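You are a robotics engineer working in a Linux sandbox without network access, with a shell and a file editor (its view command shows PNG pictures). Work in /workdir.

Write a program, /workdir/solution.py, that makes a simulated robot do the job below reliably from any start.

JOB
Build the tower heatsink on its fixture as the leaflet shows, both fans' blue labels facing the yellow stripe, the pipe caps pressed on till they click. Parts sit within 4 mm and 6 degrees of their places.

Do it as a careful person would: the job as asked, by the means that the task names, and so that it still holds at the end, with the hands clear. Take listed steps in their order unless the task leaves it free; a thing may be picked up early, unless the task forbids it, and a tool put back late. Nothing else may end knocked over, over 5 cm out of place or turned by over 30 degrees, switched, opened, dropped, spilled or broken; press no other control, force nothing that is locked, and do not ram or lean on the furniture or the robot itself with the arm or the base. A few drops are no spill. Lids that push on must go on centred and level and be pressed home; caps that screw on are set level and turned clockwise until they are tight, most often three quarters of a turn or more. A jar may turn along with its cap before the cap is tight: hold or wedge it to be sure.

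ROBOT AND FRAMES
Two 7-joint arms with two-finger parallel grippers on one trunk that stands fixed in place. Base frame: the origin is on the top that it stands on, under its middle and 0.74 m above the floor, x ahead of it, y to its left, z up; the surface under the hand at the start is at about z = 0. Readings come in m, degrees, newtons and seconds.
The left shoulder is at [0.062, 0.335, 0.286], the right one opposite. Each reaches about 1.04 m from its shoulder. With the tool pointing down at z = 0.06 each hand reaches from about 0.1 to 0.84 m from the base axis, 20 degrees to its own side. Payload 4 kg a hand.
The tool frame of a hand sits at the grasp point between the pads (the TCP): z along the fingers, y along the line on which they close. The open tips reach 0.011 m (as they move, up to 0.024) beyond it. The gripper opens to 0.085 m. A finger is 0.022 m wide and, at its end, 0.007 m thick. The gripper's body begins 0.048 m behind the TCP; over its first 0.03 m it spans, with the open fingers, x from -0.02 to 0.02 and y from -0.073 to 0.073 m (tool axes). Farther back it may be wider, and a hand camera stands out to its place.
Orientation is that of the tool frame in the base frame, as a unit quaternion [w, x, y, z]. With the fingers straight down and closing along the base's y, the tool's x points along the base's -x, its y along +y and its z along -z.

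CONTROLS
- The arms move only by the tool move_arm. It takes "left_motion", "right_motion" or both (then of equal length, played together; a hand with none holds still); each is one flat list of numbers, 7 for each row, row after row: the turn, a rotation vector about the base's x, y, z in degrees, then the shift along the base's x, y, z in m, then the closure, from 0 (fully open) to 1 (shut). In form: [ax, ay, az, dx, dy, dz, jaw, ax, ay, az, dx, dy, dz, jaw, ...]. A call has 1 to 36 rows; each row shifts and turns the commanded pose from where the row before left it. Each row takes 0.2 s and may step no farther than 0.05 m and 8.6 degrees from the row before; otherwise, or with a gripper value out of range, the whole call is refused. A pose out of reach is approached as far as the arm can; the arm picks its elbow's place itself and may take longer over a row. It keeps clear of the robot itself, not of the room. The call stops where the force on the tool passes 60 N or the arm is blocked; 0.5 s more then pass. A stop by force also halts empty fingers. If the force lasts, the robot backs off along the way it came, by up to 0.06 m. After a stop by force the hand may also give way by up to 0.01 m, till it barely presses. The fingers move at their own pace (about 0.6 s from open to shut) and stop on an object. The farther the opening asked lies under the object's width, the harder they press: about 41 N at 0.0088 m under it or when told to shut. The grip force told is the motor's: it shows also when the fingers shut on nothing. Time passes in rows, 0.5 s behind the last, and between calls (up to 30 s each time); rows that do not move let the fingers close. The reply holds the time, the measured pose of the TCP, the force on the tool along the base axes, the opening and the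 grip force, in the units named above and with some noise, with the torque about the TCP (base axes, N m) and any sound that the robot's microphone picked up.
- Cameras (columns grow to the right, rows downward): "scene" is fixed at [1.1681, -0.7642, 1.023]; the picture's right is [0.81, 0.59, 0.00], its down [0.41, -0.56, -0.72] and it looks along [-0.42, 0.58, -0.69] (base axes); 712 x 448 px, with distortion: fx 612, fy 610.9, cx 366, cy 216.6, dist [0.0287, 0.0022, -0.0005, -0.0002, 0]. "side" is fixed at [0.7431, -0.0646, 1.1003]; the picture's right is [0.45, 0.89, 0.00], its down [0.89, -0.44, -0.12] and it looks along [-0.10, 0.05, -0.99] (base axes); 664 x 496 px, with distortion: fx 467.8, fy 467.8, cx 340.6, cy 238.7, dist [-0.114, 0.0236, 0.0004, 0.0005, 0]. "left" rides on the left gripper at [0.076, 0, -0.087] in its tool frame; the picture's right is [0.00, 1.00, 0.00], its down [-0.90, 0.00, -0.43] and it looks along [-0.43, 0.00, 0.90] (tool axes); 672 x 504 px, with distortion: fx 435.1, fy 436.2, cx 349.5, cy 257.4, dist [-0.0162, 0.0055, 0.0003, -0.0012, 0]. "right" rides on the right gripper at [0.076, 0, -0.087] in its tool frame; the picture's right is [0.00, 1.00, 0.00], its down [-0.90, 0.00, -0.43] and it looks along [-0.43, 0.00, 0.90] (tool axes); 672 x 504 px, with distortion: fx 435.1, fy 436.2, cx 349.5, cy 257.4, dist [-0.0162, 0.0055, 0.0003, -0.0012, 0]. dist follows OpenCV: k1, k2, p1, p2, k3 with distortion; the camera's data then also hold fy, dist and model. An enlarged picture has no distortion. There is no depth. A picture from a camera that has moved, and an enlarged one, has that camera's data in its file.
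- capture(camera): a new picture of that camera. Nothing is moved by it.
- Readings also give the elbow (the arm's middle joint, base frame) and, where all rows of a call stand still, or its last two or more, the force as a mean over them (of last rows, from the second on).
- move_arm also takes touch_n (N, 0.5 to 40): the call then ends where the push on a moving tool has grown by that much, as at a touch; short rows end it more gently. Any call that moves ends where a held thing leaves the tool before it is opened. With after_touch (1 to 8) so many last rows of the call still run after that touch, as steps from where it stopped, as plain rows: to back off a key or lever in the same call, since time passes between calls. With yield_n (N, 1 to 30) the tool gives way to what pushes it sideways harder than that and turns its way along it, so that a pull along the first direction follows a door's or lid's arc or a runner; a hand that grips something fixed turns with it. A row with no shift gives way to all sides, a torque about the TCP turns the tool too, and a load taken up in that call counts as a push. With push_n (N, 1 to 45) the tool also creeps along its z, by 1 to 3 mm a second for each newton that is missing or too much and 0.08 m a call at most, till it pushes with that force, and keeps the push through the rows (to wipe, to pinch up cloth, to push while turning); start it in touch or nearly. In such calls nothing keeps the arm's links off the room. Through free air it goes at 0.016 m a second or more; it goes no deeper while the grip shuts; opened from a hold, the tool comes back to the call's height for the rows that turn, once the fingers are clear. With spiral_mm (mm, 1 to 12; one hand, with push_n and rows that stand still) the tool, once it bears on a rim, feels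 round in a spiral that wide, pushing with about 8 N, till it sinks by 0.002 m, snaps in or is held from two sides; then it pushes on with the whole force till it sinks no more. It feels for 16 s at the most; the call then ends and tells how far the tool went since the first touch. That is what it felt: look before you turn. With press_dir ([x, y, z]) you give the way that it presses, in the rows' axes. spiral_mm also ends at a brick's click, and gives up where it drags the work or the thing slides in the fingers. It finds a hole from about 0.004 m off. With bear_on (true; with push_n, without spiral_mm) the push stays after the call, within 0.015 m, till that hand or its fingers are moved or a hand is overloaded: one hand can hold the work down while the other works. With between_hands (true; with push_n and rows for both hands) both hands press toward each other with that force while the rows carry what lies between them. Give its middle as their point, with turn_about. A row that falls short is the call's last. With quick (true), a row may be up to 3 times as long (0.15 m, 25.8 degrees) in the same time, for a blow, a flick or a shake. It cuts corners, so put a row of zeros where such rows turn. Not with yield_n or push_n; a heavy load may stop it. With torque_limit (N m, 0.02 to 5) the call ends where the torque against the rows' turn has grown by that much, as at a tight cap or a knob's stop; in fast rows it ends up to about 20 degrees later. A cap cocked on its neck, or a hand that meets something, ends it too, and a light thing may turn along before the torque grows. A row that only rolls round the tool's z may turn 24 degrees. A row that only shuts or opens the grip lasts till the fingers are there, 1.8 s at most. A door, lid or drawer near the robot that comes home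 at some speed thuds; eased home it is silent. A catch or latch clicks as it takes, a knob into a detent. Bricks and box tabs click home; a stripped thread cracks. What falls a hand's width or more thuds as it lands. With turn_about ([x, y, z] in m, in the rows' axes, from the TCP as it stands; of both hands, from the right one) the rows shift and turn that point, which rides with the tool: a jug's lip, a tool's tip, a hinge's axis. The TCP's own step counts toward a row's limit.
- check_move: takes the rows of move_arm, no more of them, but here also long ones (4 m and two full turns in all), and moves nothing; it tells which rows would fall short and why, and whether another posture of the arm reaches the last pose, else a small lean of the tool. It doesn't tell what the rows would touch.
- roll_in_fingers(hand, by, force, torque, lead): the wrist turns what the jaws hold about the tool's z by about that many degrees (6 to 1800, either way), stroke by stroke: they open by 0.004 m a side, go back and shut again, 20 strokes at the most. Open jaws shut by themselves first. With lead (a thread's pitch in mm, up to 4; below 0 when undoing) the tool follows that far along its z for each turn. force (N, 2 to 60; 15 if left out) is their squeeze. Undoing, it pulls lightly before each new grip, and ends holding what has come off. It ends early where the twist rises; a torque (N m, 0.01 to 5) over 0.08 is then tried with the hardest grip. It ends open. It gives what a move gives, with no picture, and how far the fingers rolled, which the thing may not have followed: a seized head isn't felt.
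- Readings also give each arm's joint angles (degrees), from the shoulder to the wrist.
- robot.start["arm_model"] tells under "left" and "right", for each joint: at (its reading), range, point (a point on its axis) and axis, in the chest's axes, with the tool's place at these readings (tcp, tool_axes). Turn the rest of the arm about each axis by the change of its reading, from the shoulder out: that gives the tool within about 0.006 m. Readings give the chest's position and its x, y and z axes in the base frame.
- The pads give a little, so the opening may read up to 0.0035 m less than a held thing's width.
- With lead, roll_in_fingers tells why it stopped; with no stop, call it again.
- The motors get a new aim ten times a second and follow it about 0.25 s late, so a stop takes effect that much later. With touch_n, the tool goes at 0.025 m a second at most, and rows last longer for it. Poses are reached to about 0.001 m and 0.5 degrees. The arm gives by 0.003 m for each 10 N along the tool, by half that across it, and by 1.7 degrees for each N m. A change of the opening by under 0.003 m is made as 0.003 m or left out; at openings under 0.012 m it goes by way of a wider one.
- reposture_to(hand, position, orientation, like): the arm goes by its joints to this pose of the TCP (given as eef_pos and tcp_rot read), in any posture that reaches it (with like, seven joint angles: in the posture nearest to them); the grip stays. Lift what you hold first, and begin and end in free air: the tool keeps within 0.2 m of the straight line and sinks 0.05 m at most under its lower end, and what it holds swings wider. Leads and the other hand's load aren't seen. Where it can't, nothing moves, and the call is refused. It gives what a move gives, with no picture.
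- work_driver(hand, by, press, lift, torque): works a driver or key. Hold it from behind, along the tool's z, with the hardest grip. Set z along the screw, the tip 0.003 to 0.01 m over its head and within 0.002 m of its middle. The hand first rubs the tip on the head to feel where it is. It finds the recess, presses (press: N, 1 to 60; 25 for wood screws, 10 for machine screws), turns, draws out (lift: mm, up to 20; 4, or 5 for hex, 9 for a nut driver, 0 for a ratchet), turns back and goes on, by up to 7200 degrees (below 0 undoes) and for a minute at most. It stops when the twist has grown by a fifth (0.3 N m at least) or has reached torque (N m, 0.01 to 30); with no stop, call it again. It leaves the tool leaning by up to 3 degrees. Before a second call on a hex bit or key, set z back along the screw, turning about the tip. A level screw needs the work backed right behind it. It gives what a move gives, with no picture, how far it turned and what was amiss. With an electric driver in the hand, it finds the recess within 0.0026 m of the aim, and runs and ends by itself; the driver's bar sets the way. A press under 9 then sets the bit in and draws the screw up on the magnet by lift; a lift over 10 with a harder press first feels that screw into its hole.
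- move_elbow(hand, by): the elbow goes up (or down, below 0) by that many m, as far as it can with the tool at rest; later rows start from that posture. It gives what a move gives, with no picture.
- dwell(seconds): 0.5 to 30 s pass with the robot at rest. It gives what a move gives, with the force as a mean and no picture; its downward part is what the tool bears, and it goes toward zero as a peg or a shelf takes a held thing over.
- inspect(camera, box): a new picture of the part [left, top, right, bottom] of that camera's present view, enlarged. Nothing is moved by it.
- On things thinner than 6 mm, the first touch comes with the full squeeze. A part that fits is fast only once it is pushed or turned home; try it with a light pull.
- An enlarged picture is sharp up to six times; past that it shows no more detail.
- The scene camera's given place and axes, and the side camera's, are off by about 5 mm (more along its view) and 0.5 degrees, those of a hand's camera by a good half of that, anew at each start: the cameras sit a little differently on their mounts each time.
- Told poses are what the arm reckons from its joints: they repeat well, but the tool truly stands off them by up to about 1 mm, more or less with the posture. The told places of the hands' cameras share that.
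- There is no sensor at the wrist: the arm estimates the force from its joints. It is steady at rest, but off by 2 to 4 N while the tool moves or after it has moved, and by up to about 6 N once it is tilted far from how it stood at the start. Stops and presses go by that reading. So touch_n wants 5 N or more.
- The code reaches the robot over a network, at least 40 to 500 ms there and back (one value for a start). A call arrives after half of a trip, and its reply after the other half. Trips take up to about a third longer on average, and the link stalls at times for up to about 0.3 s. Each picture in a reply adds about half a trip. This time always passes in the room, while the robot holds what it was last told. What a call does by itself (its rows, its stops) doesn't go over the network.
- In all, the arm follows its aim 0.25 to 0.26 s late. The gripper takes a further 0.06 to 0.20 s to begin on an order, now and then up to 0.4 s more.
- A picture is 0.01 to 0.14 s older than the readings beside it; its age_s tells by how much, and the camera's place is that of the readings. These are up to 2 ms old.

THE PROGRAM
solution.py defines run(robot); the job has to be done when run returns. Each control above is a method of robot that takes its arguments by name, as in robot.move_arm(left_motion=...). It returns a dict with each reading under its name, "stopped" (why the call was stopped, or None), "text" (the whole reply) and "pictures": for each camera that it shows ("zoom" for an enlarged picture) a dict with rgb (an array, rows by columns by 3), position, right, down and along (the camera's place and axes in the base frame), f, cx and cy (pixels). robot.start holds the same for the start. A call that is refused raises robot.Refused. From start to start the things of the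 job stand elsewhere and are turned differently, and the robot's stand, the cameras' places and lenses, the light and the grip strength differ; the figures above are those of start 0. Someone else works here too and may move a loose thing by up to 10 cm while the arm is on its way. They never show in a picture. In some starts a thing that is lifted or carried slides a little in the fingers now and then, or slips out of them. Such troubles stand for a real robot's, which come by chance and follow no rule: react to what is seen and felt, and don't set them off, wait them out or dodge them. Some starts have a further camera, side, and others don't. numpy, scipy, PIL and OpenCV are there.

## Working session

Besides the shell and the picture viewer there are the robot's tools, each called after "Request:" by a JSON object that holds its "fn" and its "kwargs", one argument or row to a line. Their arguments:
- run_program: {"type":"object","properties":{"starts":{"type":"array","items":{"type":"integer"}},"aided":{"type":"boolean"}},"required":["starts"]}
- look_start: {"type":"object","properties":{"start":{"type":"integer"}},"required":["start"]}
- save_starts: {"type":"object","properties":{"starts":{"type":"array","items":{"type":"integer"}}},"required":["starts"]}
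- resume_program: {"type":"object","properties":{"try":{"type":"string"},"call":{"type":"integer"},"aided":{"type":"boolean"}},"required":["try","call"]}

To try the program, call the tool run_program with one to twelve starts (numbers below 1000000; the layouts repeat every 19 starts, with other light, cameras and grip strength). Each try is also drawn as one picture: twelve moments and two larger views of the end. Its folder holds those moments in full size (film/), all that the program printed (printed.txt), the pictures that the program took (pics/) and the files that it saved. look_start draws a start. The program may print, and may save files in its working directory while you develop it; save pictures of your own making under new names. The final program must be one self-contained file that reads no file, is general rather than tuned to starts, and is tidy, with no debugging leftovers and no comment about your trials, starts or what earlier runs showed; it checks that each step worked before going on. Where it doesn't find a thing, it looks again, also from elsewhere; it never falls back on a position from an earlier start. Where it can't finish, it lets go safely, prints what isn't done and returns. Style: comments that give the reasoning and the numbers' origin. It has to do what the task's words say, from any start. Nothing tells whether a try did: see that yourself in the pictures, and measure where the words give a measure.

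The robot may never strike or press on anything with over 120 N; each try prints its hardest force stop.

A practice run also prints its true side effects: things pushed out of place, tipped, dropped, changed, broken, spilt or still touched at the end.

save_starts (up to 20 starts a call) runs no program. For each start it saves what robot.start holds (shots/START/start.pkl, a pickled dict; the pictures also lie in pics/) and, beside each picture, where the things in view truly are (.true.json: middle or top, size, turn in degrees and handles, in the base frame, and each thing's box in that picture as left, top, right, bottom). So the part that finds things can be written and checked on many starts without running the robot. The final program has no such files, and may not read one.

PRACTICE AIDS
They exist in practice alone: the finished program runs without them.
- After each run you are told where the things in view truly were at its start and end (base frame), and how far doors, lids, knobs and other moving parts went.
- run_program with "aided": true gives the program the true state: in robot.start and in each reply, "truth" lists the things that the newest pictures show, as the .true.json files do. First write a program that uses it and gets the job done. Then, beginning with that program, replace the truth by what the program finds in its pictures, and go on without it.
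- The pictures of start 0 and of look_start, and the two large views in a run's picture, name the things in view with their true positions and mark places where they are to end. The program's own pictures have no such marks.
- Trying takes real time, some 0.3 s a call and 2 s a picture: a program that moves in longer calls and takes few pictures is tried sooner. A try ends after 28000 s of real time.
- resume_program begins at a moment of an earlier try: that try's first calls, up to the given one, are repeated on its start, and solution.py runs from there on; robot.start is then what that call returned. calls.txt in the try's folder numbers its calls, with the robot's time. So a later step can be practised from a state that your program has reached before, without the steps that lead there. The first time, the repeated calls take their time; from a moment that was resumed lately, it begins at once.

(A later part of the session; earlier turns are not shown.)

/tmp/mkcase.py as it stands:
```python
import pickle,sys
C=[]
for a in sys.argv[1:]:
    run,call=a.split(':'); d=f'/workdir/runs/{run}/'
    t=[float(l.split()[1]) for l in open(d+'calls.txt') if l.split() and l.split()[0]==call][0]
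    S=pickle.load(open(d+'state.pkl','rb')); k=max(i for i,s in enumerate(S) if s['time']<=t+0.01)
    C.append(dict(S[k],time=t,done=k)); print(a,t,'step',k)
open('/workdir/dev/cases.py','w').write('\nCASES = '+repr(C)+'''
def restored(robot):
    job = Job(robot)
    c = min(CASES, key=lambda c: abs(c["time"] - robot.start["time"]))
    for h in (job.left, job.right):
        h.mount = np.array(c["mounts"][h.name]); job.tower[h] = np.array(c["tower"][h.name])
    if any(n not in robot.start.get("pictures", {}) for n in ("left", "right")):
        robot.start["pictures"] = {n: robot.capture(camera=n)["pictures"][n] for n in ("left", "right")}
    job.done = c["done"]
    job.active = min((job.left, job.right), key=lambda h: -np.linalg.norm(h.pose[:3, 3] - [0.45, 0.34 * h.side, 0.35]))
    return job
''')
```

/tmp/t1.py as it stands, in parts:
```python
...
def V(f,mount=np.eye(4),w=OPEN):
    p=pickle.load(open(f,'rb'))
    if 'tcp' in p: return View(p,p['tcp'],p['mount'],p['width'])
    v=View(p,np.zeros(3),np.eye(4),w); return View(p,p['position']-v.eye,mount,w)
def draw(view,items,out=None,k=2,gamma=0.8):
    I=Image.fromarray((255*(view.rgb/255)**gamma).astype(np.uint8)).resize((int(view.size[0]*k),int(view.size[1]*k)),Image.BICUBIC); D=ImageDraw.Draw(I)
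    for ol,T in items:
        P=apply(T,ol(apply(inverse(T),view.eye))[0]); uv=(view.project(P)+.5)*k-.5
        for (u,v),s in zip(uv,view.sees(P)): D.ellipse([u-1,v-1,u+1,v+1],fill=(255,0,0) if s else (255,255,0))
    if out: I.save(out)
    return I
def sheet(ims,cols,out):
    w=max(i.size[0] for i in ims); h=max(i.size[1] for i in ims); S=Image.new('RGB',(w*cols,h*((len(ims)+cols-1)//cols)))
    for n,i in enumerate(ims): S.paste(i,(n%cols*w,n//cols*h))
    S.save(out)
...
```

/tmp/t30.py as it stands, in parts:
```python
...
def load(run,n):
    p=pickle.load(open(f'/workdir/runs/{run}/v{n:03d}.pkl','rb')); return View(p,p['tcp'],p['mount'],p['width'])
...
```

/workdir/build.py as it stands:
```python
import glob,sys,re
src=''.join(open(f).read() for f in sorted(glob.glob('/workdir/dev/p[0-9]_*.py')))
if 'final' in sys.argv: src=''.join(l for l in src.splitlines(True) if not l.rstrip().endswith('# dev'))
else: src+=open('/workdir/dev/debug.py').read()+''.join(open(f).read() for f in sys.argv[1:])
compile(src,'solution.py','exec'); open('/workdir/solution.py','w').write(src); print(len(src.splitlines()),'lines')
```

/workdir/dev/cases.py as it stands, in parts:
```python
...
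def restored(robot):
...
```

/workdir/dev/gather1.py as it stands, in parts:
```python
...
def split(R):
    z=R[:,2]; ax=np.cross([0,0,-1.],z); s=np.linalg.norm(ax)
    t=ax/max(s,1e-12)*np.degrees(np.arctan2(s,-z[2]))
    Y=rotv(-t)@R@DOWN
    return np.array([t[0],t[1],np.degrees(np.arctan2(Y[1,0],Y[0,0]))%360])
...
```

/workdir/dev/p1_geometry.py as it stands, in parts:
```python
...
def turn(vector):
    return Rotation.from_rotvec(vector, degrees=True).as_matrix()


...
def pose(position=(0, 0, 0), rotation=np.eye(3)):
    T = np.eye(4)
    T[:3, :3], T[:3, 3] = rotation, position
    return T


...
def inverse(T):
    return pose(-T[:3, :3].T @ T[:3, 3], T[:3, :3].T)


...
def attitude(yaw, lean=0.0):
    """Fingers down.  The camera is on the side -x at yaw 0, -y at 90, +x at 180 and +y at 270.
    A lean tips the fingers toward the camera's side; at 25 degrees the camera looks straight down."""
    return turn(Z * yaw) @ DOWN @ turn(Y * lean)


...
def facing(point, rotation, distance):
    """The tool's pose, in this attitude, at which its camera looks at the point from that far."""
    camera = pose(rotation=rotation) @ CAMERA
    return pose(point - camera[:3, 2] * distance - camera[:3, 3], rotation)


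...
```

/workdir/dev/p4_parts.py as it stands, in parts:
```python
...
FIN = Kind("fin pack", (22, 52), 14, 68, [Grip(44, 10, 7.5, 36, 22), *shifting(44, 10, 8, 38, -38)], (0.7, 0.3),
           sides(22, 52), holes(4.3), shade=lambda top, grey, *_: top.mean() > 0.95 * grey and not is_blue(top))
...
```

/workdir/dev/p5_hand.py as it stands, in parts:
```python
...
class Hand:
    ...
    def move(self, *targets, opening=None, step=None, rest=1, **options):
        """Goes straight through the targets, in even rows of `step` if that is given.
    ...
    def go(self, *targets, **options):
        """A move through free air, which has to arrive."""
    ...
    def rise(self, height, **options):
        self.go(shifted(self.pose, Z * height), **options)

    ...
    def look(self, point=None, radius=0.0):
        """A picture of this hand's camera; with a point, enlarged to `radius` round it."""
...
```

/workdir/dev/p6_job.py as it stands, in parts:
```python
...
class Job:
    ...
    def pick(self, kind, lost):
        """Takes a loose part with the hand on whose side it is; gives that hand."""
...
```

Request:
{"fn": "run_program", "kwargs": {
  "starts": [135,136,137,138,139,140,141,142,143,144,145,146]
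}}

```text
start 135: the program ran to its end; ended at 1336 s after 597 calls; force stops 0; side effects: none; picture: runs/055_start135/film.png
truly, at the start (base frame, m): base block middle [0.585, -0.245, 0.018], turned 90.0 degrees; spring bracket middle [0.51, -0.245, 0.021], turned 90.0 degrees; fan cradle middle [0.395, -0.24, 0.021], turned 90.0 degrees; tower fan middle [0.57, 0.3, 0.046], turned 90.0 degrees; tower fan middle [0.485, 0.3, 0.046], turned 90.0 degrees; fin pack middle [0.581, 0.14, 0.013], turned 90.0 degrees; fin pack middle [0.507, 0.14, 0.013], turned 90.0 degrees; fin pack middle [0.433, 0.14, 0.013], turned 90.0 degrees; fin pack middle [0.359, 0.14, 0.013], turned 90.0 degrees; fin pack middle [0.385, 0.3, 0.013], turned 90.0 degrees; top cover middle [0.41, -0.4, 0.015], turned 90.0 degrees; short heat pipe middle [0.52, -0.46, 0.082], turned 90.0 degrees; short heat pipe middle [0.52, -0.42, 0.082], turned 90.0 degrees; short heat pipe middle [0.52, -0.38, 0.082], turned 90.0 degrees; short heat pipe middle [0.52, -0.34, 0.082], turned 90.0 degrees; pipe cap middle [0.585, -0.46, 0.017], turned 90.0 degrees
truly, at the end (base frame, m): base block middle [0.501, -0.05, 0.03], turned 90.0 degrees; spring bracket middle [0.501, -0.051, 0.049], turned 90.0 degrees; fan cradle middle [0.5, -0.05, 0.06], turned 91.0 degrees; tower fan middle [0.536, -0.049, 0.102], turned -1.0 degrees; tower fan middle [0.465, -0.051, 0.102], turned 91.0 degrees; fin pack middle [0.5, -0.05, 0.121], turned 91.0 degrees; fin pack middle [0.5, -0.05, 0.107], turned 91.0 degrees; fin pack middle [0.5, -0.05, 0.135], turned 91.0 degrees; fin pack middle [0.5, -0.05, 0.093], turned 91.0 degrees; fin pack middle [0.5, -0.05, 0.079], turned 91.0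 degrees; top cover middle [0.5, -0.05, 0.145], turned 91.0 degrees; short heat pipe middle [0.501, -0.061, 0.098], turned 101.0 degrees; short heat pipe middle [0.501, -0.083, 0.098], turned 101.0 degrees; short heat pipe middle [0.5, -0.017, 0.098], turned 101.0 degrees; short heat pipe middle [0.501, -0.039, 0.098], turned 101.0 degrees; pipe cap middle [0.5, -0.017, 0.166], turned 90.0 degrees
Setback: the fin pack slipped out of the fingers
Setback: the fan slipped out of the fingers
Setback: the fan had to be set down for a better grip
The heatsink is built.

start 136: the program ran to its end; ended at 1172 s after 528 calls; force stops 0; side effects: none; picture: runs/055_start136/film.png
truly, at the start (base frame, m): base block middle [0.635, -0.195, 0.018], turned 90.0 degrees; spring bracket middle [0.56, -0.195, 0.021], turned 90.0 degrees; fan cradle middle [0.445, -0.19, 0.021], turned 90.0 degrees; tower fan middle [0.62, 0.35, 0.046], turned 90.0 degrees; tower fan middle [0.535, 0.35, 0.046], turned 90.0 degrees; fin pack middle [0.631, 0.19, 0.013], turned 90.0 degrees; fin pack middle [0.557, 0.19, 0.013], turned 90.0 degrees; fin pack middle [0.483, 0.19, 0.013], turned 90.0 degrees; fin pack middle [0.409, 0.19, 0.013], turned 90.0 degrees; fin pack middle [0.435, 0.35, 0.013], turned 90.0 degrees; top cover middle [0.46, -0.35, 0.015], turned 90.0 degrees; short heat pipe middle [0.57, -0.41, 0.082], turned 90.0 degrees; short heat pipe middle [0.57, -0.37, 0.082], turned 90.0 degrees; short heat pipe middle [0.57, -0.33, 0.082], turned 90.0 degrees; short heat pipe middle [0.57, -0.29, 0.082], turned 90.0 degrees; pipe cap middle [0.635, -0.41, 0.017], turned 90.0 degrees
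truly, at the end (base frame, m): base block middle [0.55, 0.0, 0.03], turned 90.0 degrees; spring bracket middle [0.55, 0.0, 0.049], turned 90.0 degrees; fan cradle middle [0.549, 0.0, 0.06], turned 90.0 degrees; tower fan middle [0.585, 0.0, 0.102], turned 90.0 degrees; tower fan middle [0.514, 0.0, 0.102], turned 90.0 degrees; fin pack middle [0.549, 0.0, 0.093], turned 90.0 degrees; fin pack middle [0.549, 0.0, 0.135], turned -90.0 degrees; fin pack middle [0.549, 0.0, 0.107], turned 90.0 degrees; fin pack middle [0.549, 0.0, 0.121], turned 90.0 degrees; fin pack middle [0.549, 0.0, 0.079], turned 90.0 degrees; top cover middle [0.549, 0.0, 0.145], turned 90.0 degrees; short heat pipe middle [0.55, 0.033, 0.098], turned 103.0 degrees; short heat pipe middle [0.55, 0.011, 0.098], turned 102.0 degrees; pipe cap middle [0.549, 0.011, 0.166], turned 91.0 degrees; pipe cap middle [0.549, -0.033, 0.166], turned 91.0 degrees; pipe cap middle [0.549, 0.033, 0.166], turned 91.0 degrees
The heatsink is built.

start 137: the program ran to its end; ended at 1403 s after 546 calls; force stops 0; side effects: none; picture: runs/055_start137/film.png
truly, at the start (base frame, m): base block middle [0.635, -0.195, 0.018], turned 90.0 degrees; spring bracket middle [0.56, -0.195, 0.021], turned 90.0 degrees; fan cradle middle [0.445, -0.19, 0.021], turned 90.0 degrees; tower fan middle [0.623, 0.372, 0.046], turned 88.0 degrees; tower fan middle [0.538, 0.374, 0.046], turned 88.0 degrees; fin pack middle [0.63, 0.212, 0.013], turned 88.0 degrees; fin pack middle [0.556, 0.214, 0.013], turned 88.0 degrees; fin pack middle [0.482, 0.216, 0.013], turned 88.0 degrees; fin pack middle [0.408, 0.218, 0.013], turned 88.0 degrees; fin pack middle [0.438, 0.377, 0.013], turned 88.0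 degrees; top cover middle [0.46, -0.35, 0.015], turned 90.0 degrees; short heat pipe middle [0.57, -0.41, 0.082], turned 90.0 degrees; short heat pipe middle [0.57, -0.37, 0.082], turned 90.0 degrees; short heat pipe middle [0.57, -0.33, 0.082], turned 90.0 degrees; short heat pipe middle [0.57, -0.29, 0.082], turned 90.0 degrees; pipe cap middle [0.635, -0.41, 0.017], turned 90.0 degrees
truly, at the end (base frame, m): base block middle [0.55, 0.0, 0.03], turned 90.0 degrees; spring bracket middle [0.551, 0.0, 0.049], turned 90.0 degrees; fan cradle middle [0.55, -0.001, 0.06], turned 89.0 degrees; tower fan middle [0.585, -0.001, 0.102], turned 89.0 degrees; tower fan middle [0.515, -0.001, 0.102], turned 89.0 degrees; fin pack middle [0.55, -0.001, 0.079], turned 89.0 degrees; fin pack middle [0.55, -0.001, 0.093], turned 89.0 degrees; fin pack middle [0.55, -0.001, 0.135], turned 89.0 degrees; fin pack middle [0.55, -0.001, 0.107], turned 89.0 degrees; fin pack middle [0.55, -0.001, 0.121], turned 89.0 degrees; top cover middle [0.55, -0.001, 0.145], turned 89.0 degrees; short heat pipe middle [0.55, 0.01, 0.098], turned 101.0 degrees; short heat pipe middle [0.55, -0.012, 0.098], turned 79.0 degrees; short heat pipe middle [0.55, 0.032, 0.098], turned 101.0 degrees; short heat pipe middle [0.55, -0.034, 0.098], turned 79.0 degrees; pipe cap middle [0.55, 0.032, 0.166], turned 90.0 degrees
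Setback: the spring bracket slipped out of the fingers
Setback: the fan cradle slipped out of the fingers
Setback: the fan cradle slipped out of the fingers
The heatsink is built.

start 138: the program ran to its end; ended at 1235 s after 515 calls; force stops 0; side effects: none; picture: runs/055_start138/film.png
truly, at the start (base frame, m): base block middle [0.585, -0.245, 0.018], turned 90.0 degrees; spring bracket middle [0.51, -0.245, 0.021], turned 90.0 degrees; fan cradle middle [0.395, -0.24, 0.021], turned 90.0 degrees; tower fan middle [0.571, 0.315, 0.046], turned 90.0 degrees; tower fan middle [0.486, 0.315, 0.046], turned 90.0 degrees; fin pack middle [0.583, 0.155, 0.013], turned 90.0 degrees; fin pack middle [0.509, 0.155, 0.013], turned 90.0 degrees; fin pack middle [0.435, 0.154, 0.013], turned 90.0 degrees; fin pack middle [0.361, 0.154, 0.013], turned 90.0 degrees; fin pack middle [0.386, 0.314, 0.013], turned 90.0 degrees; top cover middle [0.41, -0.4, 0.015], turned 90.0 degrees; short heat pipe middle [0.52, -0.46, 0.082], turned 90.0 degrees; short heat pipe middle [0.52, -0.42, 0.082], turned 90.0 degrees; short heat pipe middle [0.52, -0.38, 0.082], turned 90.0 degrees; short heat pipe middle [0.52, -0.34, 0.082], turned 90.0 degrees; pipe cap middle [0.585, -0.46, 0.017], turned 90.0 degrees
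truly, at the end (base frame, m): base block middle [0.5, -0.05, 0.03], turned 90.0 degrees; spring bracket middle [0.5, -0.05, 0.049], turned 89.0 degrees; fan cradle middle [0.5, -0.05, 0.06], turned 89.0 degrees; tower fan middle [0.535, -0.05, 0.102], turned 90.0 degrees; tower fan middle [0.465, -0.05, 0.102], turned 90.0 degrees; fin pack middle [0.5, -0.05, 0.135], turned 89.0 degrees; fin pack middle [0.5, -0.05, 0.079], turned 89.0 degrees; fin pack middle [0.5, -0.05, 0.121], turned 89.0 degrees; fin pack middle [0.5, -0.05, 0.107], turned 89.0 degrees; fin pack middle [0.5, -0.05, 0.093], turned 89.0 degrees; top cover middle [0.5, -0.05, 0.145], turned 90.0 degrees; short heat pipe middle [0.5, -0.061, 0.098], turned 101.0 degrees; short heat pipe middle [0.5, -0.083, 0.098], turned 101.0 degrees; short heat pipe middle [0.5, -0.017, 0.098], turned 101.0 degrees; short heat pipe middle [0.5, -0.039, 0.098], turned 101.0 degrees; pipe cap middle [0.5, -0.039, 0.166], turned 90.0 degrees
The heatsink is built.

start 139: the program ran to its end; ended at 1091 s after 495 calls; force stops 0; side effects: none; picture: runs/055_start139/film.png
truly, at the start (base frame, m): base block middle [0.585, -0.195, 0.018], turned 90.0 degrees; spring bracket middle [0.51, -0.195, 0.021], turned 90.0 degrees; fan cradle middle [0.395, -0.19, 0.021], turned 90.0 degrees; tower fan middle [0.57, 0.35, 0.046], turned 90.0 degrees; tower fan middle [0.485, 0.35, 0.046], turned 90.0 degrees; fin pack middle [0.581, 0.19, 0.013], turned 90.0 degrees; fin pack middle [0.507, 0.19, 0.013], turned 90.0 degrees; fin pack middle [0.433, 0.19, 0.013], turned 90.0 degrees; fin pack middle [0.359, 0.19, 0.013], turned 90.0 degrees; fin pack middle [0.385, 0.35, 0.013],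 turned 90.0 degrees; top cover middle [0.41, -0.35, 0.015], turned 90.0 degrees; short heat pipe middle [0.52, -0.41, 0.082], turned 90.0 degrees; short heat pipe middle [0.52, -0.37, 0.082], turned 90.0 degrees; short heat pipe middle [0.52, -0.33, 0.082], turned 90.0 degrees; short heat pipe middle [0.52, -0.29, 0.082], turned 90.0 degrees; pipe cap middle [0.585, -0.41, 0.017], turned 90.0 degrees
truly, at the end (base frame, m): base block middle [0.5, 0.0, 0.03], turned 90.0 degrees; spring bracket middle [0.501, 0.001, 0.049], turned 90.0 degrees; fan cradle middle [0.5, 0.0, 0.06], turned 91.0 degrees; tower fan middle [0.536, 0.001, 0.102], turned 91.0 degrees; tower fan middle [0.465, 0.0, 0.102], turned 91.0 degrees; fin pack middle [0.5, 0.0, 0.107], turned 91.0 degrees; fin pack middle [0.5, 0.0, 0.079], turned 91.0 degrees; fin pack middle [0.5, 0.0, 0.135], turned 91.0 degrees; fin pack middle [0.5, 0.0, 0.093], turned 91.0 degrees; fin pack middle [0.5, 0.0, 0.121], turned 91.0 degrees; top cover middle [0.5, 0.0, 0.145], turned 91.0 degrees; short heat pipe middle [0.5, -0.011, 0.098], turned 102.0 degrees; short heat pipe middle [0.501, -0.032, 0.098], turned 101.0 degrees; short heat pipe middle [0.5, 0.034, 0.098], turned 101.0 degrees; short heat pipe middle [0.501, 0.011, 0.098], turned 102.0 degrees; pipe cap middle [0.5, -0.011, 0.166], turned 90.0 degrees
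The heatsink is built.

start 140: the program ran to its end; ended at 1089 s after 497 calls; force stops 0; side effects: none; picture: runs/055_start140/film.png
truly, at the start (base frame, m): base block middle [0.635, -0.195, 0.018], turned 90.0 degrees; spring bracket middle [0.56, -0.195, 0.021], turned 90.0 degrees; fan cradle middle [0.445, -0.19, 0.021], turned 90.0 degrees; tower fan middle [0.62, 0.362, 0.046], turned 89.0 degrees; tower fan middle [0.535, 0.363, 0.046], turned 89.0 degrees; fin pack middle [0.629, 0.202, 0.013], turned 89.0 degrees; fin pack middle [0.555, 0.203, 0.013], turned 89.0 degrees; fin pack middle [0.481, 0.204, 0.013], turned 89.0 degrees; fin pack middle [0.407, 0.205, 0.013], turned 89.0 degrees; fin pack middle [0.435, 0.365, 0.013], turned 89.0 degrees; top cover middle [0.46, -0.35, 0.015], turned 90.0 degrees; short heat pipe middle [0.57, -0.41, 0.082], turned 90.0 degrees; short heat pipe middle [0.57, -0.37, 0.082], turned 90.0 degrees; short heat pipe middle [0.57, -0.33, 0.082], turned 90.0 degrees; short heat pipe middle [0.57, -0.29, 0.082], turned 90.0 degrees; pipe cap middle [0.635, -0.41, 0.017], turned 90.0 degrees
truly, at the end (base frame, m): base block middle [0.551, 0.001, 0.03], turned 90.0 degrees; spring bracket middle [0.551, 0.0, 0.049], turned 90.0 degrees; fan cradle middle [0.551, 0.001, 0.06], turned 90.0 degrees; tower fan middle [0.586, 0.0, 0.102], turned 90.0 degrees; tower fan middle [0.515, 0.0, 0.102], turned 90.0 degrees; fin pack middle [0.551, 0.0, 0.121], turned 90.0 degrees; fin pack middle [0.551, 0.001, 0.079], turned 90.0 degrees; fin pack middle [0.55, 0.0, 0.135], turned 90.0 degrees; fin pack middle [0.551, 0.0, 0.107], turned 90.0 degrees; fin pack middle [0.551, 0.0, 0.093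], turned 90.0 degrees; top cover middle [0.55, 0.0, 0.145], turned 90.0 degrees; short heat pipe middle [0.551, -0.032, 0.098], turned 101.0 degrees; short heat pipe middle [0.551, -0.01, 0.098], turned 101.0 degrees; short heat pipe middle [0.551, 0.034, 0.098], turned 101.0 degrees; short heat pipe middle [0.551, 0.012, 0.098], turned 101.0 degrees; pipe cap middle [0.551, 0.033, 0.166], turned 90.0 degrees
The heatsink is built.

start 141: the program ran to its end; ended at 1267 s after 514 calls; force stops 0; side effects: none; picture: runs/055_start141/film.png
truly, at the start (base frame, m): base block middle [0.585, -0.245, 0.018], turned 90.0 degrees; spring bracket middle [0.51, -0.245, 0.021], turned 90.0 degrees; fan cradle middle [0.395, -0.24, 0.021], turned 90.0 degrees; tower fan middle [0.57, 0.31, 0.046], turned 90.0 degrees; tower fan middle [0.485, 0.31, 0.046], turned 90.0 degrees; fin pack middle [0.581, 0.15, 0.013], turned 90.0 degrees; fin pack middle [0.507, 0.15, 0.013], turned 90.0 degrees; fin pack middle [0.433, 0.15, 0.013], turned 90.0 degrees; fin pack middle [0.359, 0.149, 0.013], turned 90.0 degrees; fin pack middle [0.385, 0.31, 0.013], turned 90.0 degrees; top cover middle [0.41, -0.4, 0.015], turned 90.0 degrees; short heat pipe middle [0.52, -0.46, 0.082], turned 90.0 degrees; short heat pipe middle [0.52, -0.42, 0.082], turned 90.0 degrees; short heat pipe middle [0.52, -0.38, 0.082], turned 90.0 degrees; short heat pipe middle [0.52, -0.34, 0.082], turned 90.0 degrees; pipe cap middle [0.585, -0.46, 0.017], turned 90.0 degrees
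truly, at the end (base frame, m): base block middle [0.5, -0.05, 0.03], turned 90.0 degrees; spring bracket middle [0.5, -0.049, 0.049], turned 90.0 degrees; fan cradle middle [0.5, -0.05, 0.06], turned 90.0 degrees; tower fan middle [0.535, -0.049, 0.102], turned 90.0 degrees; tower fan middle [0.466, -0.05, 0.102], turned 90.0 degrees; fin pack middle [0.5, -0.049, 0.121], turned 90.0 degrees; fin pack middle [0.5, -0.049, 0.079], turned 90.0 degrees; fin pack middle [0.5, -0.049, 0.107], turned 90.0 degrees; fin pack middle [0.5, -0.049, 0.135], turned 90.0 degrees; fin pack middle [0.5, -0.05, 0.093], turned 90.0 degrees; top cover middle [0.5, -0.049, 0.145], turned 90.0 degrees; short heat pipe middle [0.501, -0.083, 0.098], turned 101.0 degrees; short heat pipe middle [0.501, -0.061, 0.098], turned 102.0 degrees; short heat pipe middle [0.501, -0.017, 0.098], turned 101.0 degrees; short heat pipe middle [0.501, -0.039, 0.098], turned 102.0 degrees; pipe cap middle [0.501, -0.083, 0.166], turned 90.0 degrees
The heatsink is built.

start 142: the program ran to its end; ended at 1176 s after 510 calls; force stops 0; side effects: none; picture: runs/055_start142/film.png
truly, at the start (base frame, m): base block middle [0.585, -0.195, 0.018], turned 90.0 degrees; spring bracket middle [0.51, -0.195, 0.021], turned 90.0 degrees; fan cradle middle [0.395, -0.19, 0.021], turned 90.0 degrees; tower fan middle [0.57, 0.35, 0.046], turned 90.0 degrees; tower fan middle [0.485, 0.35, 0.046], turned 90.0 degrees; fin pack middle [0.581, 0.19, 0.013], turned 90.0 degrees; fin pack middle [0.507, 0.19, 0.013], turned 90.0 degrees; fin pack middle [0.433, 0.19, 0.013], turned 90.0 degrees; fin pack middle [0.359, 0.19, 0.013], turned 90.0 degrees; fin pack middle [0.385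, 0.35, 0.013], turned 90.0 degrees; top cover middle [0.41, -0.35, 0.015], turned 90.0 degrees; short heat pipe middle [0.52, -0.41, 0.082], turned 90.0 degrees; short heat pipe middle [0.52, -0.37, 0.082], turned 90.0 degrees; short heat pipe middle [0.52, -0.33, 0.082], turned 90.0 degrees; short heat pipe middle [0.52, -0.29, 0.082], turned 90.0 degrees; pipe cap middle [0.585, -0.41, 0.017], turned 90.0 degrees
truly, at the end (base frame, m): base block middle [0.5, 0.0, 0.03], turned 90.0 degrees; spring bracket middle [0.501, 0.0, 0.049], turned 89.0 degrees; fan cradle middle [0.5, 0.0, 0.06], turned 90.0 degrees; tower fan middle [0.536, -0.001, 0.102], turned 90.0 degrees; tower fan middle [0.465, 0.001, 0.102], turned 90.0 degrees; fin pack middle [0.5, 0.0, 0.079], turned 90.0 degrees; fin pack middle [0.5, 0.0, 0.093], turned 90.0 degrees; fin pack middle [0.5, 0.0, 0.121], turned 90.0 degrees; fin pack middle [0.5, 0.0, 0.107], turned 90.0 degrees; fin pack middle [0.5, 0.0, 0.135], turned 89.0 degrees; top cover middle [0.5, 0.0, 0.145], turned 89.0 degrees; short heat pipe middle [0.5, -0.01, 0.098], turned 101.0 degrees; short heat pipe middle [0.5, -0.033, 0.098], turned 101.0 degrees; short heat pipe middle [0.5, 0.033, 0.098], turned 102.0 degrees; short heat pipe middle [0.5, 0.012, 0.098], turned 101.0 degrees; pipe cap middle [0.5, -0.01, 0.166], turned 90.0 degrees
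The heatsink is built.

start 143: the program ran to its end; ended at 1082 s after 504 calls; force stops 0; side effects: none; picture: runs/055_start143/film.png
truly, at the start (base frame, m): base block middle [0.585, -0.195, 0.018], turned 90.0 degrees; spring bracket middle [0.51, -0.195, 0.021], turned 90.0 degrees; fan cradle middle [0.395, -0.19, 0.021], turned 90.0 degrees; tower fan middle [0.57, 0.35, 0.046], turned 90.0 degrees; tower fan middle [0.485, 0.35, 0.046], turned 90.0 degrees; fin pack middle [0.581, 0.19, 0.013], turned 90.0 degrees; fin pack middle [0.507, 0.19, 0.013], turned 90.0 degrees; fin pack middle [0.433, 0.19, 0.013], turned 90.0 degrees; fin pack middle [0.359, 0.19, 0.013], turned 90.0 degrees; fin pack middle [0.385, 0.35, 0.013], turned 90.0 degrees; top cover middle [0.41, -0.35, 0.015], turned 90.0 degrees; short heat pipe middle [0.52, -0.41, 0.082], turned 90.0 degrees; short heat pipe middle [0.52, -0.37, 0.082], turned 90.0 degrees; short heat pipe middle [0.52, -0.33, 0.082], turned 90.0 degrees; short heat pipe middle [0.52, -0.29, 0.082], turned 90.0 degrees; pipe cap middle [0.585, -0.41, 0.017], turned 90.0 degrees
truly, at the end (base frame, m): base block middle [0.5, 0.001, 0.03], turned 90.0 degrees; spring bracket middle [0.5, 0.001, 0.049], turned 90.0 degrees; fan cradle middle [0.5, 0.001, 0.06], turned 90.0 degrees; tower fan middle [0.536, 0.001, 0.102], turned 90.0 degrees; tower fan middle [0.466, 0.001, 0.102], turned 90.0 degrees; fin pack middle [0.5, 0.001, 0.135], turned 90.0 degrees; fin pack middle [0.5, 0.0, 0.079], turned 90.0 degrees; fin pack middle [0.5, 0.001, 0.121], turned 90.0 degrees; fin pack middle [0.5, 0.001, 0.107], turned 90.0 degrees; fin pack middle [0.5, 0.001, 0.093], turned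 90.0 degrees; top cover middle [0.5, 0.001, 0.145], turned 90.0 degrees; short heat pipe middle [0.5, -0.01, 0.098], turned 101.0 degrees; short heat pipe middle [0.5, -0.033, 0.098], turned 101.0 degrees; short heat pipe middle [0.5, 0.034, 0.098], turned 101.0 degrees; short heat pipe middle [0.5, 0.012, 0.098], turned 101.0 degrees; pipe cap middle [0.5, 0.012, 0.166], turned 90.0 degrees
The heatsink is built.

start 144: the program ran to its end; ended at 1091 s after 501 calls; force stops 0; side effects: none; picture: runs/055_start144/film.png
truly, at the start (base frame, m): base block middle [0.585, -0.195, 0.018], turned 90.0 degrees; spring bracket middle [0.51, -0.195, 0.021], turned 90.0 degrees; fan cradle middle [0.395, -0.19, 0.021], turned 90.0 degrees; tower fan middle [0.57, 0.35, 0.046], turned 90.0 degrees; tower fan middle [0.485, 0.35, 0.046], turned 90.0 degrees; fin pack middle [0.581, 0.19, 0.013], turned 90.0 degrees; fin pack middle [0.507, 0.19, 0.013], turned 90.0 degrees; fin pack middle [0.433, 0.19, 0.013], turned 90.0 degrees; fin pack middle [0.359, 0.19, 0.013], turned 90.0 degrees; fin pack middle [0.385, 0.35, 0.013], turned 90.0 degrees; top cover middle [0.41, -0.35, 0.015], turned 90.0 degrees; short heat pipe middle [0.52, -0.41, 0.082], turned 90.0 degrees; short heat pipe middle [0.52, -0.37, 0.082], turned 90.0 degrees; short heat pipe middle [0.52, -0.33, 0.082], turned 90.0 degrees; short heat pipe middle [0.52, -0.29, 0.082], turned 90.0 degrees; pipe cap middle [0.585, -0.41, 0.017], turned 90.0 degrees
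truly, at the end (base frame, m): base block middle [0.5, 0.0, 0.03], turned 90.0 degrees; spring bracket middle [0.501, 0.0, 0.049], turned 90.0 degrees; fan cradle middle [0.5, 0.0, 0.06], turned 90.0 degrees; tower fan middle [0.536, 0.0, 0.102], turned 90.0 degrees; tower fan middle [0.465, -0.001, 0.102], turned 90.0 degrees; fin pack middle [0.5, 0.0, 0.121], turned 91.0 degrees; fin pack middle [0.5, 0.0, 0.079], turned 90.0 degrees; fin pack middle [0.5, 0.0, 0.107], turned 90.0 degrees; fin pack middle [0.5, 0.0, 0.093], turned 90.0 degrees; fin pack middle [0.5, 0.0, 0.135], turned 91.0 degrees; top cover middle [0.5, 0.0, 0.145], turned 90.0 degrees; short heat pipe middle [0.501, -0.011, 0.098], turned 101.0 degrees; short heat pipe middle [0.501, -0.033, 0.098], turned 101.0 degrees; short heat pipe middle [0.5, 0.033, 0.098], turned 101.0 degrees; short heat pipe middle [0.5, 0.011, 0.098], turned 101.0 degrees; pipe cap middle [0.501, -0.033, 0.166], turned 90.0 degrees
The heatsink is built.

start 145: the program ran to its end; ended at 1147 s after 525 calls; force stops 0; side effects: none; picture: runs/055_start145/film.png
truly, at the start (base frame, m): base block middle [0.635, -0.195, 0.018], turned 90.0 degrees; spring bracket middle [0.56, -0.195, 0.021], turned 90.0 degrees; fan cradle middle [0.445, -0.19, 0.021], turned 90.0 degrees; tower fan middle [0.62, 0.35, 0.046], turned 90.0 degrees; tower fan middle [0.535, 0.35, 0.046], turned 90.0 degrees; fin pack middle [0.631, 0.19, 0.013], turned 90.0 degrees; fin pack middle [0.557, 0.19, 0.013], turned 90.0 degrees; fin pack middle [0.483, 0.19, 0.013], turned 90.0 degrees; fin pack middle [0.409, 0.19, 0.013], turned 90.0 degrees; fin pack middle [0.435, 0.35, 0.013], turned 90.0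 degrees; top cover middle [0.46, -0.35, 0.015], turned 90.0 degrees; short heat pipe middle [0.57, -0.41, 0.082], turned 90.0 degrees; short heat pipe middle [0.57, -0.37, 0.082], turned 90.0 degrees; short heat pipe middle [0.57, -0.33, 0.082], turned 90.0 degrees; short heat pipe middle [0.57, -0.29, 0.082], turned 90.0 degrees; pipe cap middle [0.635, -0.41, 0.017], turned 90.0 degrees
truly, at the end (base frame, m): base block middle [0.55, 0.0, 0.03], turned 90.0 degrees; spring bracket middle [0.551, 0.0, 0.049], turned 90.0 degrees; fan cradle middle [0.55, 0.0, 0.06], turned 90.0 degrees; tower fan middle [0.585, 0.001, 0.102], turned 91.0 degrees; tower fan middle [0.515, 0.0, 0.102], turned 91.0 degrees; fin pack middle [0.55, 0.0, 0.135], turned 91.0 degrees; fin pack middle [0.55, 0.0, 0.093], turned 90.0 degrees; fin pack middle [0.55, 0.0, 0.107], turned 90.0 degrees; fin pack middle [0.55, 0.0, 0.121], turned 91.0 degrees; fin pack middle [0.55, 0.0, 0.079], turned 90.0 degrees; top cover middle [0.55, 0.0, 0.145], turned 91.0 degrees; short heat pipe middle [0.55, -0.011, 0.098], turned 102.0 degrees; short heat pipe middle [0.55, 0.011, 0.098], turned 101.0 degrees; short heat pipe middle [0.55, 0.033, 0.098], turned 101.0 degrees; short heat pipe middle [0.551, -0.033, 0.098], turned 102.0 degrees; pipe cap middle [0.55, -0.011, 0.166], turned 90.0 degrees
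The heatsink is built.

start 146: the program ran to its end; ended at 1127 s after 521 calls; force stops 0; side effects: none; picture: runs/055_start146/film.png
truly, at the start (base frame, m): base block middle [0.585, -0.245, 0.018], turned 90.0 degrees; spring bracket middle [0.51, -0.245, 0.021], turned 90.0 degrees; fan cradle middle [0.395, -0.24, 0.021], turned 90.0 degrees; tower fan middle [0.57, 0.3, 0.046], turned 90.0 degrees; tower fan middle [0.485, 0.3, 0.046], turned 90.0 degrees; fin pack middle [0.581, 0.14, 0.013], turned 90.0 degrees; fin pack middle [0.507, 0.14, 0.013], turned 90.0 degrees; fin pack middle [0.433, 0.14, 0.013], turned 90.0 degrees; fin pack middle [0.359, 0.14, 0.013], turned 90.0 degrees; fin pack middle [0.385, 0.3, 0.013], turned 90.0 degrees; top cover middle [0.41, -0.4, 0.015], turned 90.0 degrees; short heat pipe middle [0.52, -0.46, 0.082], turned 90.0 degrees; short heat pipe middle [0.52, -0.42, 0.082], turned 90.0 degrees; short heat pipe middle [0.52, -0.38, 0.082], turned 90.0 degrees; short heat pipe middle [0.52, -0.34, 0.082], turned 90.0 degrees; pipe cap middle [0.585, -0.46, 0.017], turned 90.0 degrees
truly, at the end (base frame, m): base block middle [0.5, -0.049, 0.03], turned 90.0 degrees; spring bracket middle [0.5, -0.049, 0.049], turned 90.0 degrees; fan cradle middle [0.5, -0.049, 0.06], turned 90.0 degrees; tower fan middle [0.535, -0.05, 0.102], turned 90.0 degrees; tower fan middle [0.465, -0.05, 0.102], turned 90.0 degrees; fin pack middle [0.5, -0.049, 0.121], turned 90.0 degrees; fin pack middle [0.5, -0.049, 0.107], turned 90.0 degrees; fin pack middle [0.5, -0.049, 0.135], turned 90.0 degrees; fin pack middle [0.5, -0.049, 0.093], turned 90.0 degrees; fin pack middle [0.5, -0.049, 0.079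], turned 90.0 degrees; top cover middle [0.5, -0.049, 0.145], turned 90.0 degrees; short heat pipe middle [0.5, -0.06, 0.098], turned 101.0 degrees; short heat pipe middle [0.5, -0.082, 0.098], turned 101.0 degrees; short heat pipe middle [0.5, -0.016, 0.098], turned 102.0 degrees; short heat pipe middle [0.5, -0.038, 0.098], turned 101.0 degrees; pipe cap middle [0.5, -0.082, 0.166], turned 90.0 degrees
The heatsink is built.
```

```bash
cd /workdir; rm -rf old/dev_055; cp -r dev old/dev_055; for s in 135 136 137; do echo == $s; grep -n "TROUBLE\|touched at\|not reached\|^askew\|^spiral\|way out" runs/055_start$s/log.txt | cut -c1-190; done; echo; grep -c "touched at pick" runs/055_start*/log.txt runs/047_start*/log.txt | grep -v ":0"; grep -h "^spiral" runs/055_start*/log.txt | tr '\n' ' '; tail -2 runs/055_start135/calls.txt
```

```text
== 135
257:spiral 2.6
283:spiral 0.4
329:TROUBLE the fin pack slipped out of the fingers [ 581.9  185.4   62.5  115.3 -115.4   21.9]
424:TROUBLE the fan slipped out of the fingers [ 567.5  300.6  226.4 -179.9    0.2   -0. ]
446:askew fan True [523.1 298.3  31.1  -0.    0.    8.9] 3 [523.8 297.9  40.2  -0.3   0.1   9. ] q 0.91/0.82 #89
461:TROUBLE the fan had to be set down for a better grip [355.4 -32.5  62.8  83.5 -84.   58.5]
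475:askew fan False [355.3 -50.7  85.9   0.    0.   88.5] 3 [355.3 -51.4  79.2  -0.1   0.1  89.9] q 0.84/0.84 #94
== 136
238:spiral 0.2
256:askew fin pack False [557.  189.5  19.9   0.    0.   -0.3] 3 [565.5 202.6  20.6  -0.4   0.    0.7] q 0.42/0.00 #55
336:not reached [ 564.6  290.5  108.3  115.9 -114.9   22.4] [ 564.4  291.1   33.8  116.  -114.6   22.6]
== 137
175:TROUBLE the spring bracket slipped out of the fingers [ 559.  -253.7   61.9 -105.1 -105.5  -36.4]
222:TROUBLE the fan cradle slipped out of the fingers [ 444.8 -223.5   81.1 -107.3 -107.3  -34.1]
239:TROUBLE the fan cradle slipped out of the fingers [ 445.4 -235.5   79.1 -107.4 -107.2  -33.9]
297:spiral 0.8

runs/047_start129/log.txt:1
spiral 2.6 spiral 0.4 spiral 0.2 spiral 0.8 spiral 0.4 spiral -0.6 spiral 0.1 spiral -0.6 spiral -0.8 spiral 0.4 spiral 2.8 spiral 0.2 spiral 3.0 spiral 0.4 spiral 0.5 596 1332.3 s move_arm
597 1336.0 s reposture_to
```

View /workdir/runs/055_start135/film.png

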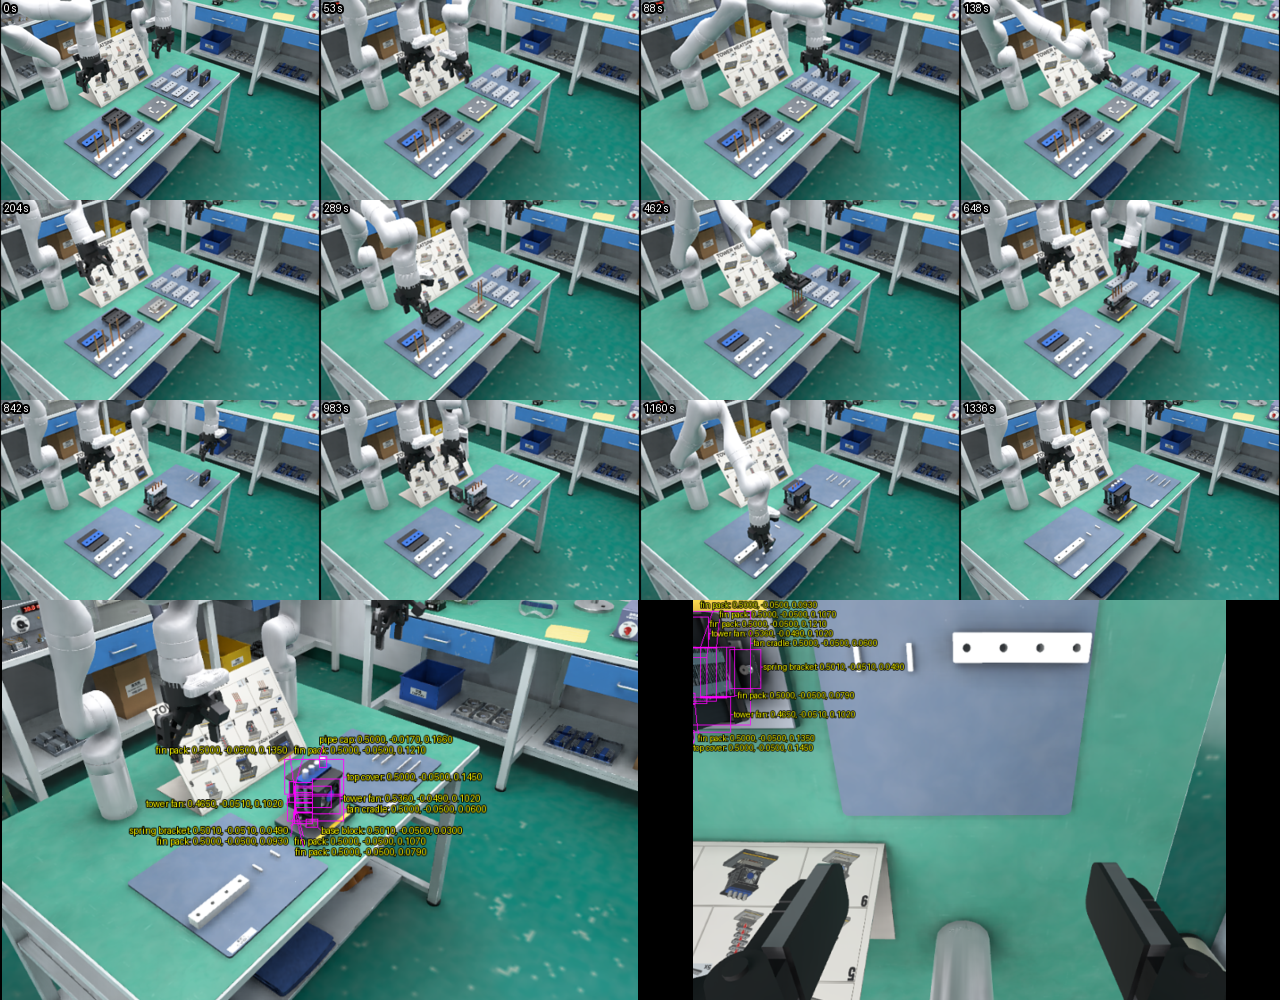

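```bash
cd /workdir; cat > /tmp/calls.py <<'E'
import pickle,sys
for a in sys.argv[1:]:
    run,k=a.split(':'); d=f'/workdir/runs/{run}/'
    t=pickle.load(open(d+'state.pkl','rb'))[int(k)]['time']
    print(f"{run}:"+[l.split()[0] for l in open(d+'calls.txt') if l.split() and l.split()[0].isdigit() and abs(float(l.split()[1])-t)<0.06][-1])
E
python3 /tmp/calls.py 055_start135:14 055_start139:7 055_start135:13 055_start139:12
cat > /tmp/under.py <<'E'

def run(robot):
    job = restored(robot)
    t = robot.capture(camera="scene").get("truth"); t = t["things"] if isinstance(t, dict) else t
    for x in t:
        if "fan" in x["name"] or "fin" in x["name"]: print(x)
    if job.done != 7: return
    hand = job.pick(FIN, None)
    hand.rise(0.22)
    centre = np.array([0.5, 0.02, 0.3])
    for angle in (-50,):
        part = pose(centre, turn(X * angle))
        hand.go(part @ inverse(hand.load.held), rest=3)
        r = job.right
        for R in (turn(X * 100) @ attitude(90), turn(X * 120) @ attitude(90)):
            r.move(facing(centre, R, 0.3), rest=3)
            r.look(centre, 0.07)
E
python3 /tmp/mkcase.py $(python3 /tmp/calls.py 055_start135:14 055_start139:7); python3 build.py dev/cases.py /tmp/under.py
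```

```text
055_start135:443
055_start139:194
055_start135:366
055_start139:298
055_start135:443 1024.8 step 14
055_start139:194 438.7 step 7
1566 lines
```

Request:
{"fn": "resume_program", "kwargs": {
  "try": "055_start139",
  "call": 194,
  "aided": true
}}

```text
start 139: the program ran to its end; ended at 490 s after 23 calls; force stops 0; side effects: tw fins5 is still touched; picture: runs/056_start139/film.png
truly, at the start (base frame, m): base block middle [0.585, -0.195, 0.018], turned 90.0 degrees; spring bracket middle [0.51, -0.195, 0.021], turned 90.0 degrees; fan cradle middle [0.395, -0.19, 0.021], turned 90.0 degrees; tower fan middle [0.57, 0.35, 0.046], turned 90.0 degrees; tower fan middle [0.485, 0.35, 0.046], turned 90.0 degrees; fin pack middle [0.581, 0.19, 0.013], turned 90.0 degrees; fin pack middle [0.507, 0.19, 0.013], turned 90.0 degrees; fin pack middle [0.433, 0.19, 0.013], turned 90.0 degrees; fin pack middle [0.359, 0.19, 0.013], turned 90.0 degrees; fin pack middle [0.385, 0.35, 0.013], turned 90.0 degrees; top cover middle [0.41, -0.35, 0.015], turned 90.0 degrees; short heat pipe middle [0.52, -0.41, 0.082], turned 90.0 degrees; short heat pipe middle [0.52, -0.37, 0.082], turned 90.0 degrees; short heat pipe middle [0.52, -0.33, 0.082], turned 90.0 degrees; short heat pipe middle [0.52, -0.29, 0.082], turned 90.0 degrees; pipe cap middle [0.585, -0.41, 0.017], turned 90.0 degrees
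truly, at the end (base frame, m): base block middle [0.501, 0.001, 0.03], turned 90.0 degrees; spring bracket middle [0.501, 0.001, 0.049], turned 90.0 degrees; fan cradle middle [0.501, 0.001, 0.06], turned 90.0 degrees; tower fan middle [0.57, 0.35, 0.046], turned 90.0 degrees; tower fan middle [0.485, 0.35, 0.046], turned 90.0 degrees; fin pack middle [0.581, 0.19, 0.013], turned 90.0 degrees; fin pack middle [0.507, 0.19, 0.013], turned 90.0 degrees; fin pack middle [0.433, 0.19, 0.013], turned 90.0 degrees; fin pack middle [0.359, 0.19, 0.013], turned 90.0 degrees; fin pack middle [0.499, 0.015, 0.297], turned 90.0 degrees; top cover middle [0.41, -0.35, 0.015], turned 90.0 degrees; short heat pipe middle [0.501, -0.01, 0.098], turned 91.0 degrees; short heat pipe middle [0.501, -0.032, 0.098], turned 92.0 degrees; short heat pipe middle [0.501, 0.034, 0.098], turned 91.0 degrees; short heat pipe middle [0.501, 0.012, 0.098], turned 90.0 degrees; pipe cap middle [0.585, -0.41, 0.017], turned 90.0 degrees
{'name': 'fan cradle', 'centre': [0.501, 0.001, 0.06], 'size': [0.104, 0.104, 0.03], 'yaw': 90.0, 'tilt': 0, 'foot_top_z': [0.045, 0.075]}
{'name': 'tower fan', 'centre': [0.57, 0.35, 0.046], 'size': [0.08, 0.025, 0.08], 'yaw': 90.0, 'tilt': 0, 'foot_top_z': [0.006, 0.086]}
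{'name': 'tower fan', 'centre': [0.485, 0.35, 0.046], 'size': [0.08, 0.025, 0.08], 'yaw': 90.0, 'tilt': 0, 'foot_top_z': [0.006, 0.086]}
{'name': 'fin pack', 'centre': [0.581, 0.19, 0.013], 'size': [0.104, 0.044, 0.014], 'yaw': 90.0, 'tilt': 0, 'foot_top_z': [0.006, 0.02]}
{'name': 'fin pack', 'centre': [0.507, 0.19, 0.013], 'size': [0.104, 0.044, 0.014], 'yaw': 90.0, 'tilt': 0, 'foot_top_z': [0.006, 0.02]}
{'name': 'fin pack', 'centre': [0.433, 0.19, 0.013], 'size': [0.104, 0.044, 0.014], 'yaw': 90.0, 'tilt': 0, 'foot_top_z': [0.006, 0.02]}
{'name': 'fin pack', 'centre': [0.359, 0.19, 0.013], 'size': [0.104, 0.044, 0.014], 'yaw': 90.0, 'tilt': 0, 'foot_top_z': [0.006, 0.02]}
{'name': 'fin pack', 'centre': [0.385, 0.35, 0.013], 'size': [0.104, 0.044, 0.014], 'yaw': 90.0, 'tilt': 0, 'foot_top_z': [0.006, 0.02]}
```

Request:
{"fn": "resume_program", "kwargs": {
  "try": "055_start135",
  "call": 443,
  "aided": true
}}

```text
start 135: the program ran to its end; ended at 1025 s after 3 calls; force stops 0; side effects: none; picture: runs/057_start135/film.png
truly, at the start (base frame, m): base block middle [0.585, -0.245, 0.018], turned 90.0 degrees; spring bracket middle [0.51, -0.245, 0.021], turned 90.0 degrees; fan cradle middle [0.395, -0.24, 0.021], turned 90.0 degrees; tower fan middle [0.57, 0.3, 0.046], turned 90.0 degrees; tower fan middle [0.485, 0.3, 0.046], turned 90.0 degrees; fin pack middle [0.581, 0.14, 0.013], turned 90.0 degrees; fin pack middle [0.507, 0.14, 0.013], turned 90.0 degrees; fin pack middle [0.433, 0.14, 0.013], turned 90.0 degrees; fin pack middle [0.359, 0.14, 0.013], turned 90.0 degrees; fin pack middle [0.385, 0.3, 0.013], turned 90.0 degrees; top cover middle [0.41, -0.4, 0.015], turned 90.0 degrees; short heat pipe middle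 [0.52, -0.46, 0.082], turned 90.0 degrees; short heat pipe middle [0.52, -0.42, 0.082], turned 90.0 degrees; short heat pipe middle [0.52, -0.38, 0.082], turned 90.0 degrees; short heat pipe middle [0.52, -0.34, 0.082], turned 90.0 degrees; pipe cap middle [0.585, -0.46, 0.017], turned 90.0 degrees
truly, at the end (base frame, m): base block middle [0.5, -0.05, 0.03], turned 90.0 degrees; spring bracket middle [0.501, -0.051, 0.049], turned 90.0 degrees; fan cradle middle [0.501, -0.051, 0.06], turned 90.0 degrees; tower fan middle [0.536, -0.05, 0.102], turned -139.0 degrees; tower fan middle [0.466, -0.051, 0.102], turned 90.0 degrees; fin pack middle [0.501, -0.051, 0.121], turned 90.0 degrees; fin pack middle [0.501, -0.051, 0.107], turned 90.0 degrees; fin pack middle [0.501, -0.05, 0.135], turned 90.0 degrees; fin pack middle [0.501, -0.051, 0.093], turned 90.0 degrees; fin pack middle [0.501, -0.051, 0.079], turned 90.0 degrees; top cover middle [0.41, -0.4, 0.015], turned 90.0 degrees; short heat pipe middle [0.501, -0.061, 0.098], turned 101.0 degrees; short heat pipe middle [0.501, -0.084, 0.098], turned 101.0 degrees; short heat pipe middle [0.5, -0.017, 0.098], turned 101.0 degrees; short heat pipe middle [0.501, -0.039, 0.098], turned 101.0 degrees; pipe cap middle [0.585, -0.46, 0.017], turned 90.0 degrees
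{'name': 'fan cradle', 'centre': [0.501, -0.051, 0.06], 'size': [0.104, 0.104, 0.03], 'yaw': 90.0, 'tilt': 0, 'foot_top_z': [0.045, 0.075]}
{'name': 'tower fan', 'centre': [0.536, -0.05, 0.102], 'size': [0.08, 0.025, 0.08], 'yaw': -139.0, 'tilt': 90, 'foot_top_z': [0.062, 0.142]}
{'name': 'tower fan', 'centre': [0.466, -0.051, 0.102], 'size': [0.08, 0.025, 0.08], 'yaw': 90.0, 'tilt': 0, 'foot_top_z': [0.062, 0.142]}
{'name': 'fin pack', 'centre': [0.501, -0.051, 0.121], 'size': [0.104, 0.044, 0.014], 'yaw': 90.0, 'tilt': 0, 'foot_top_z': [0.114, 0.128]}
{'name': 'fin pack', 'centre': [0.501, -0.051, 0.107], 'size': [0.104, 0.044, 0.014], 'yaw': 90.0, 'tilt': 0, 'foot_top_z': [0.1, 0.114]}
{'name': 'fin pack', 'centre': [0.501, -0.05, 0.135], 'size': [0.104, 0.044, 0.014], 'yaw': 90.0, 'tilt': 0, 'foot_top_z': [0.128, 0.143]}
{'name': 'fin pack', 'centre': [0.501, -0.051, 0.093], 'size': [0.104, 0.044, 0.014], 'yaw': 90.0, 'tilt': 0, 'foot_top_z': [0.086, 0.1]}
{'name': 'fin pack', 'centre': [0.501, -0.051, 0.079], 'size': [0.104, 0.044, 0.014], 'yaw': 90.0, 'tilt': 0, 'foot_top_z': [0.072, 0.086]}
```

```bash
cd /workdir; python3 - <<'E'
exec(open('/tmp/t1.py').read())
fs=sorted(glob.glob('runs/056_start139/v*.pkl'))
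ims=[draw(V(f),[],k=1.1,gamma=0.9) for f in (fs[1],fs[-2],fs[-1])]+[draw(V('runs/055_start135/v089.pkl'),[],k=1.1,gamma=0.6)]
sheet(ims,2,'/tmp/m.png')
E
```

```text
(no output)
```

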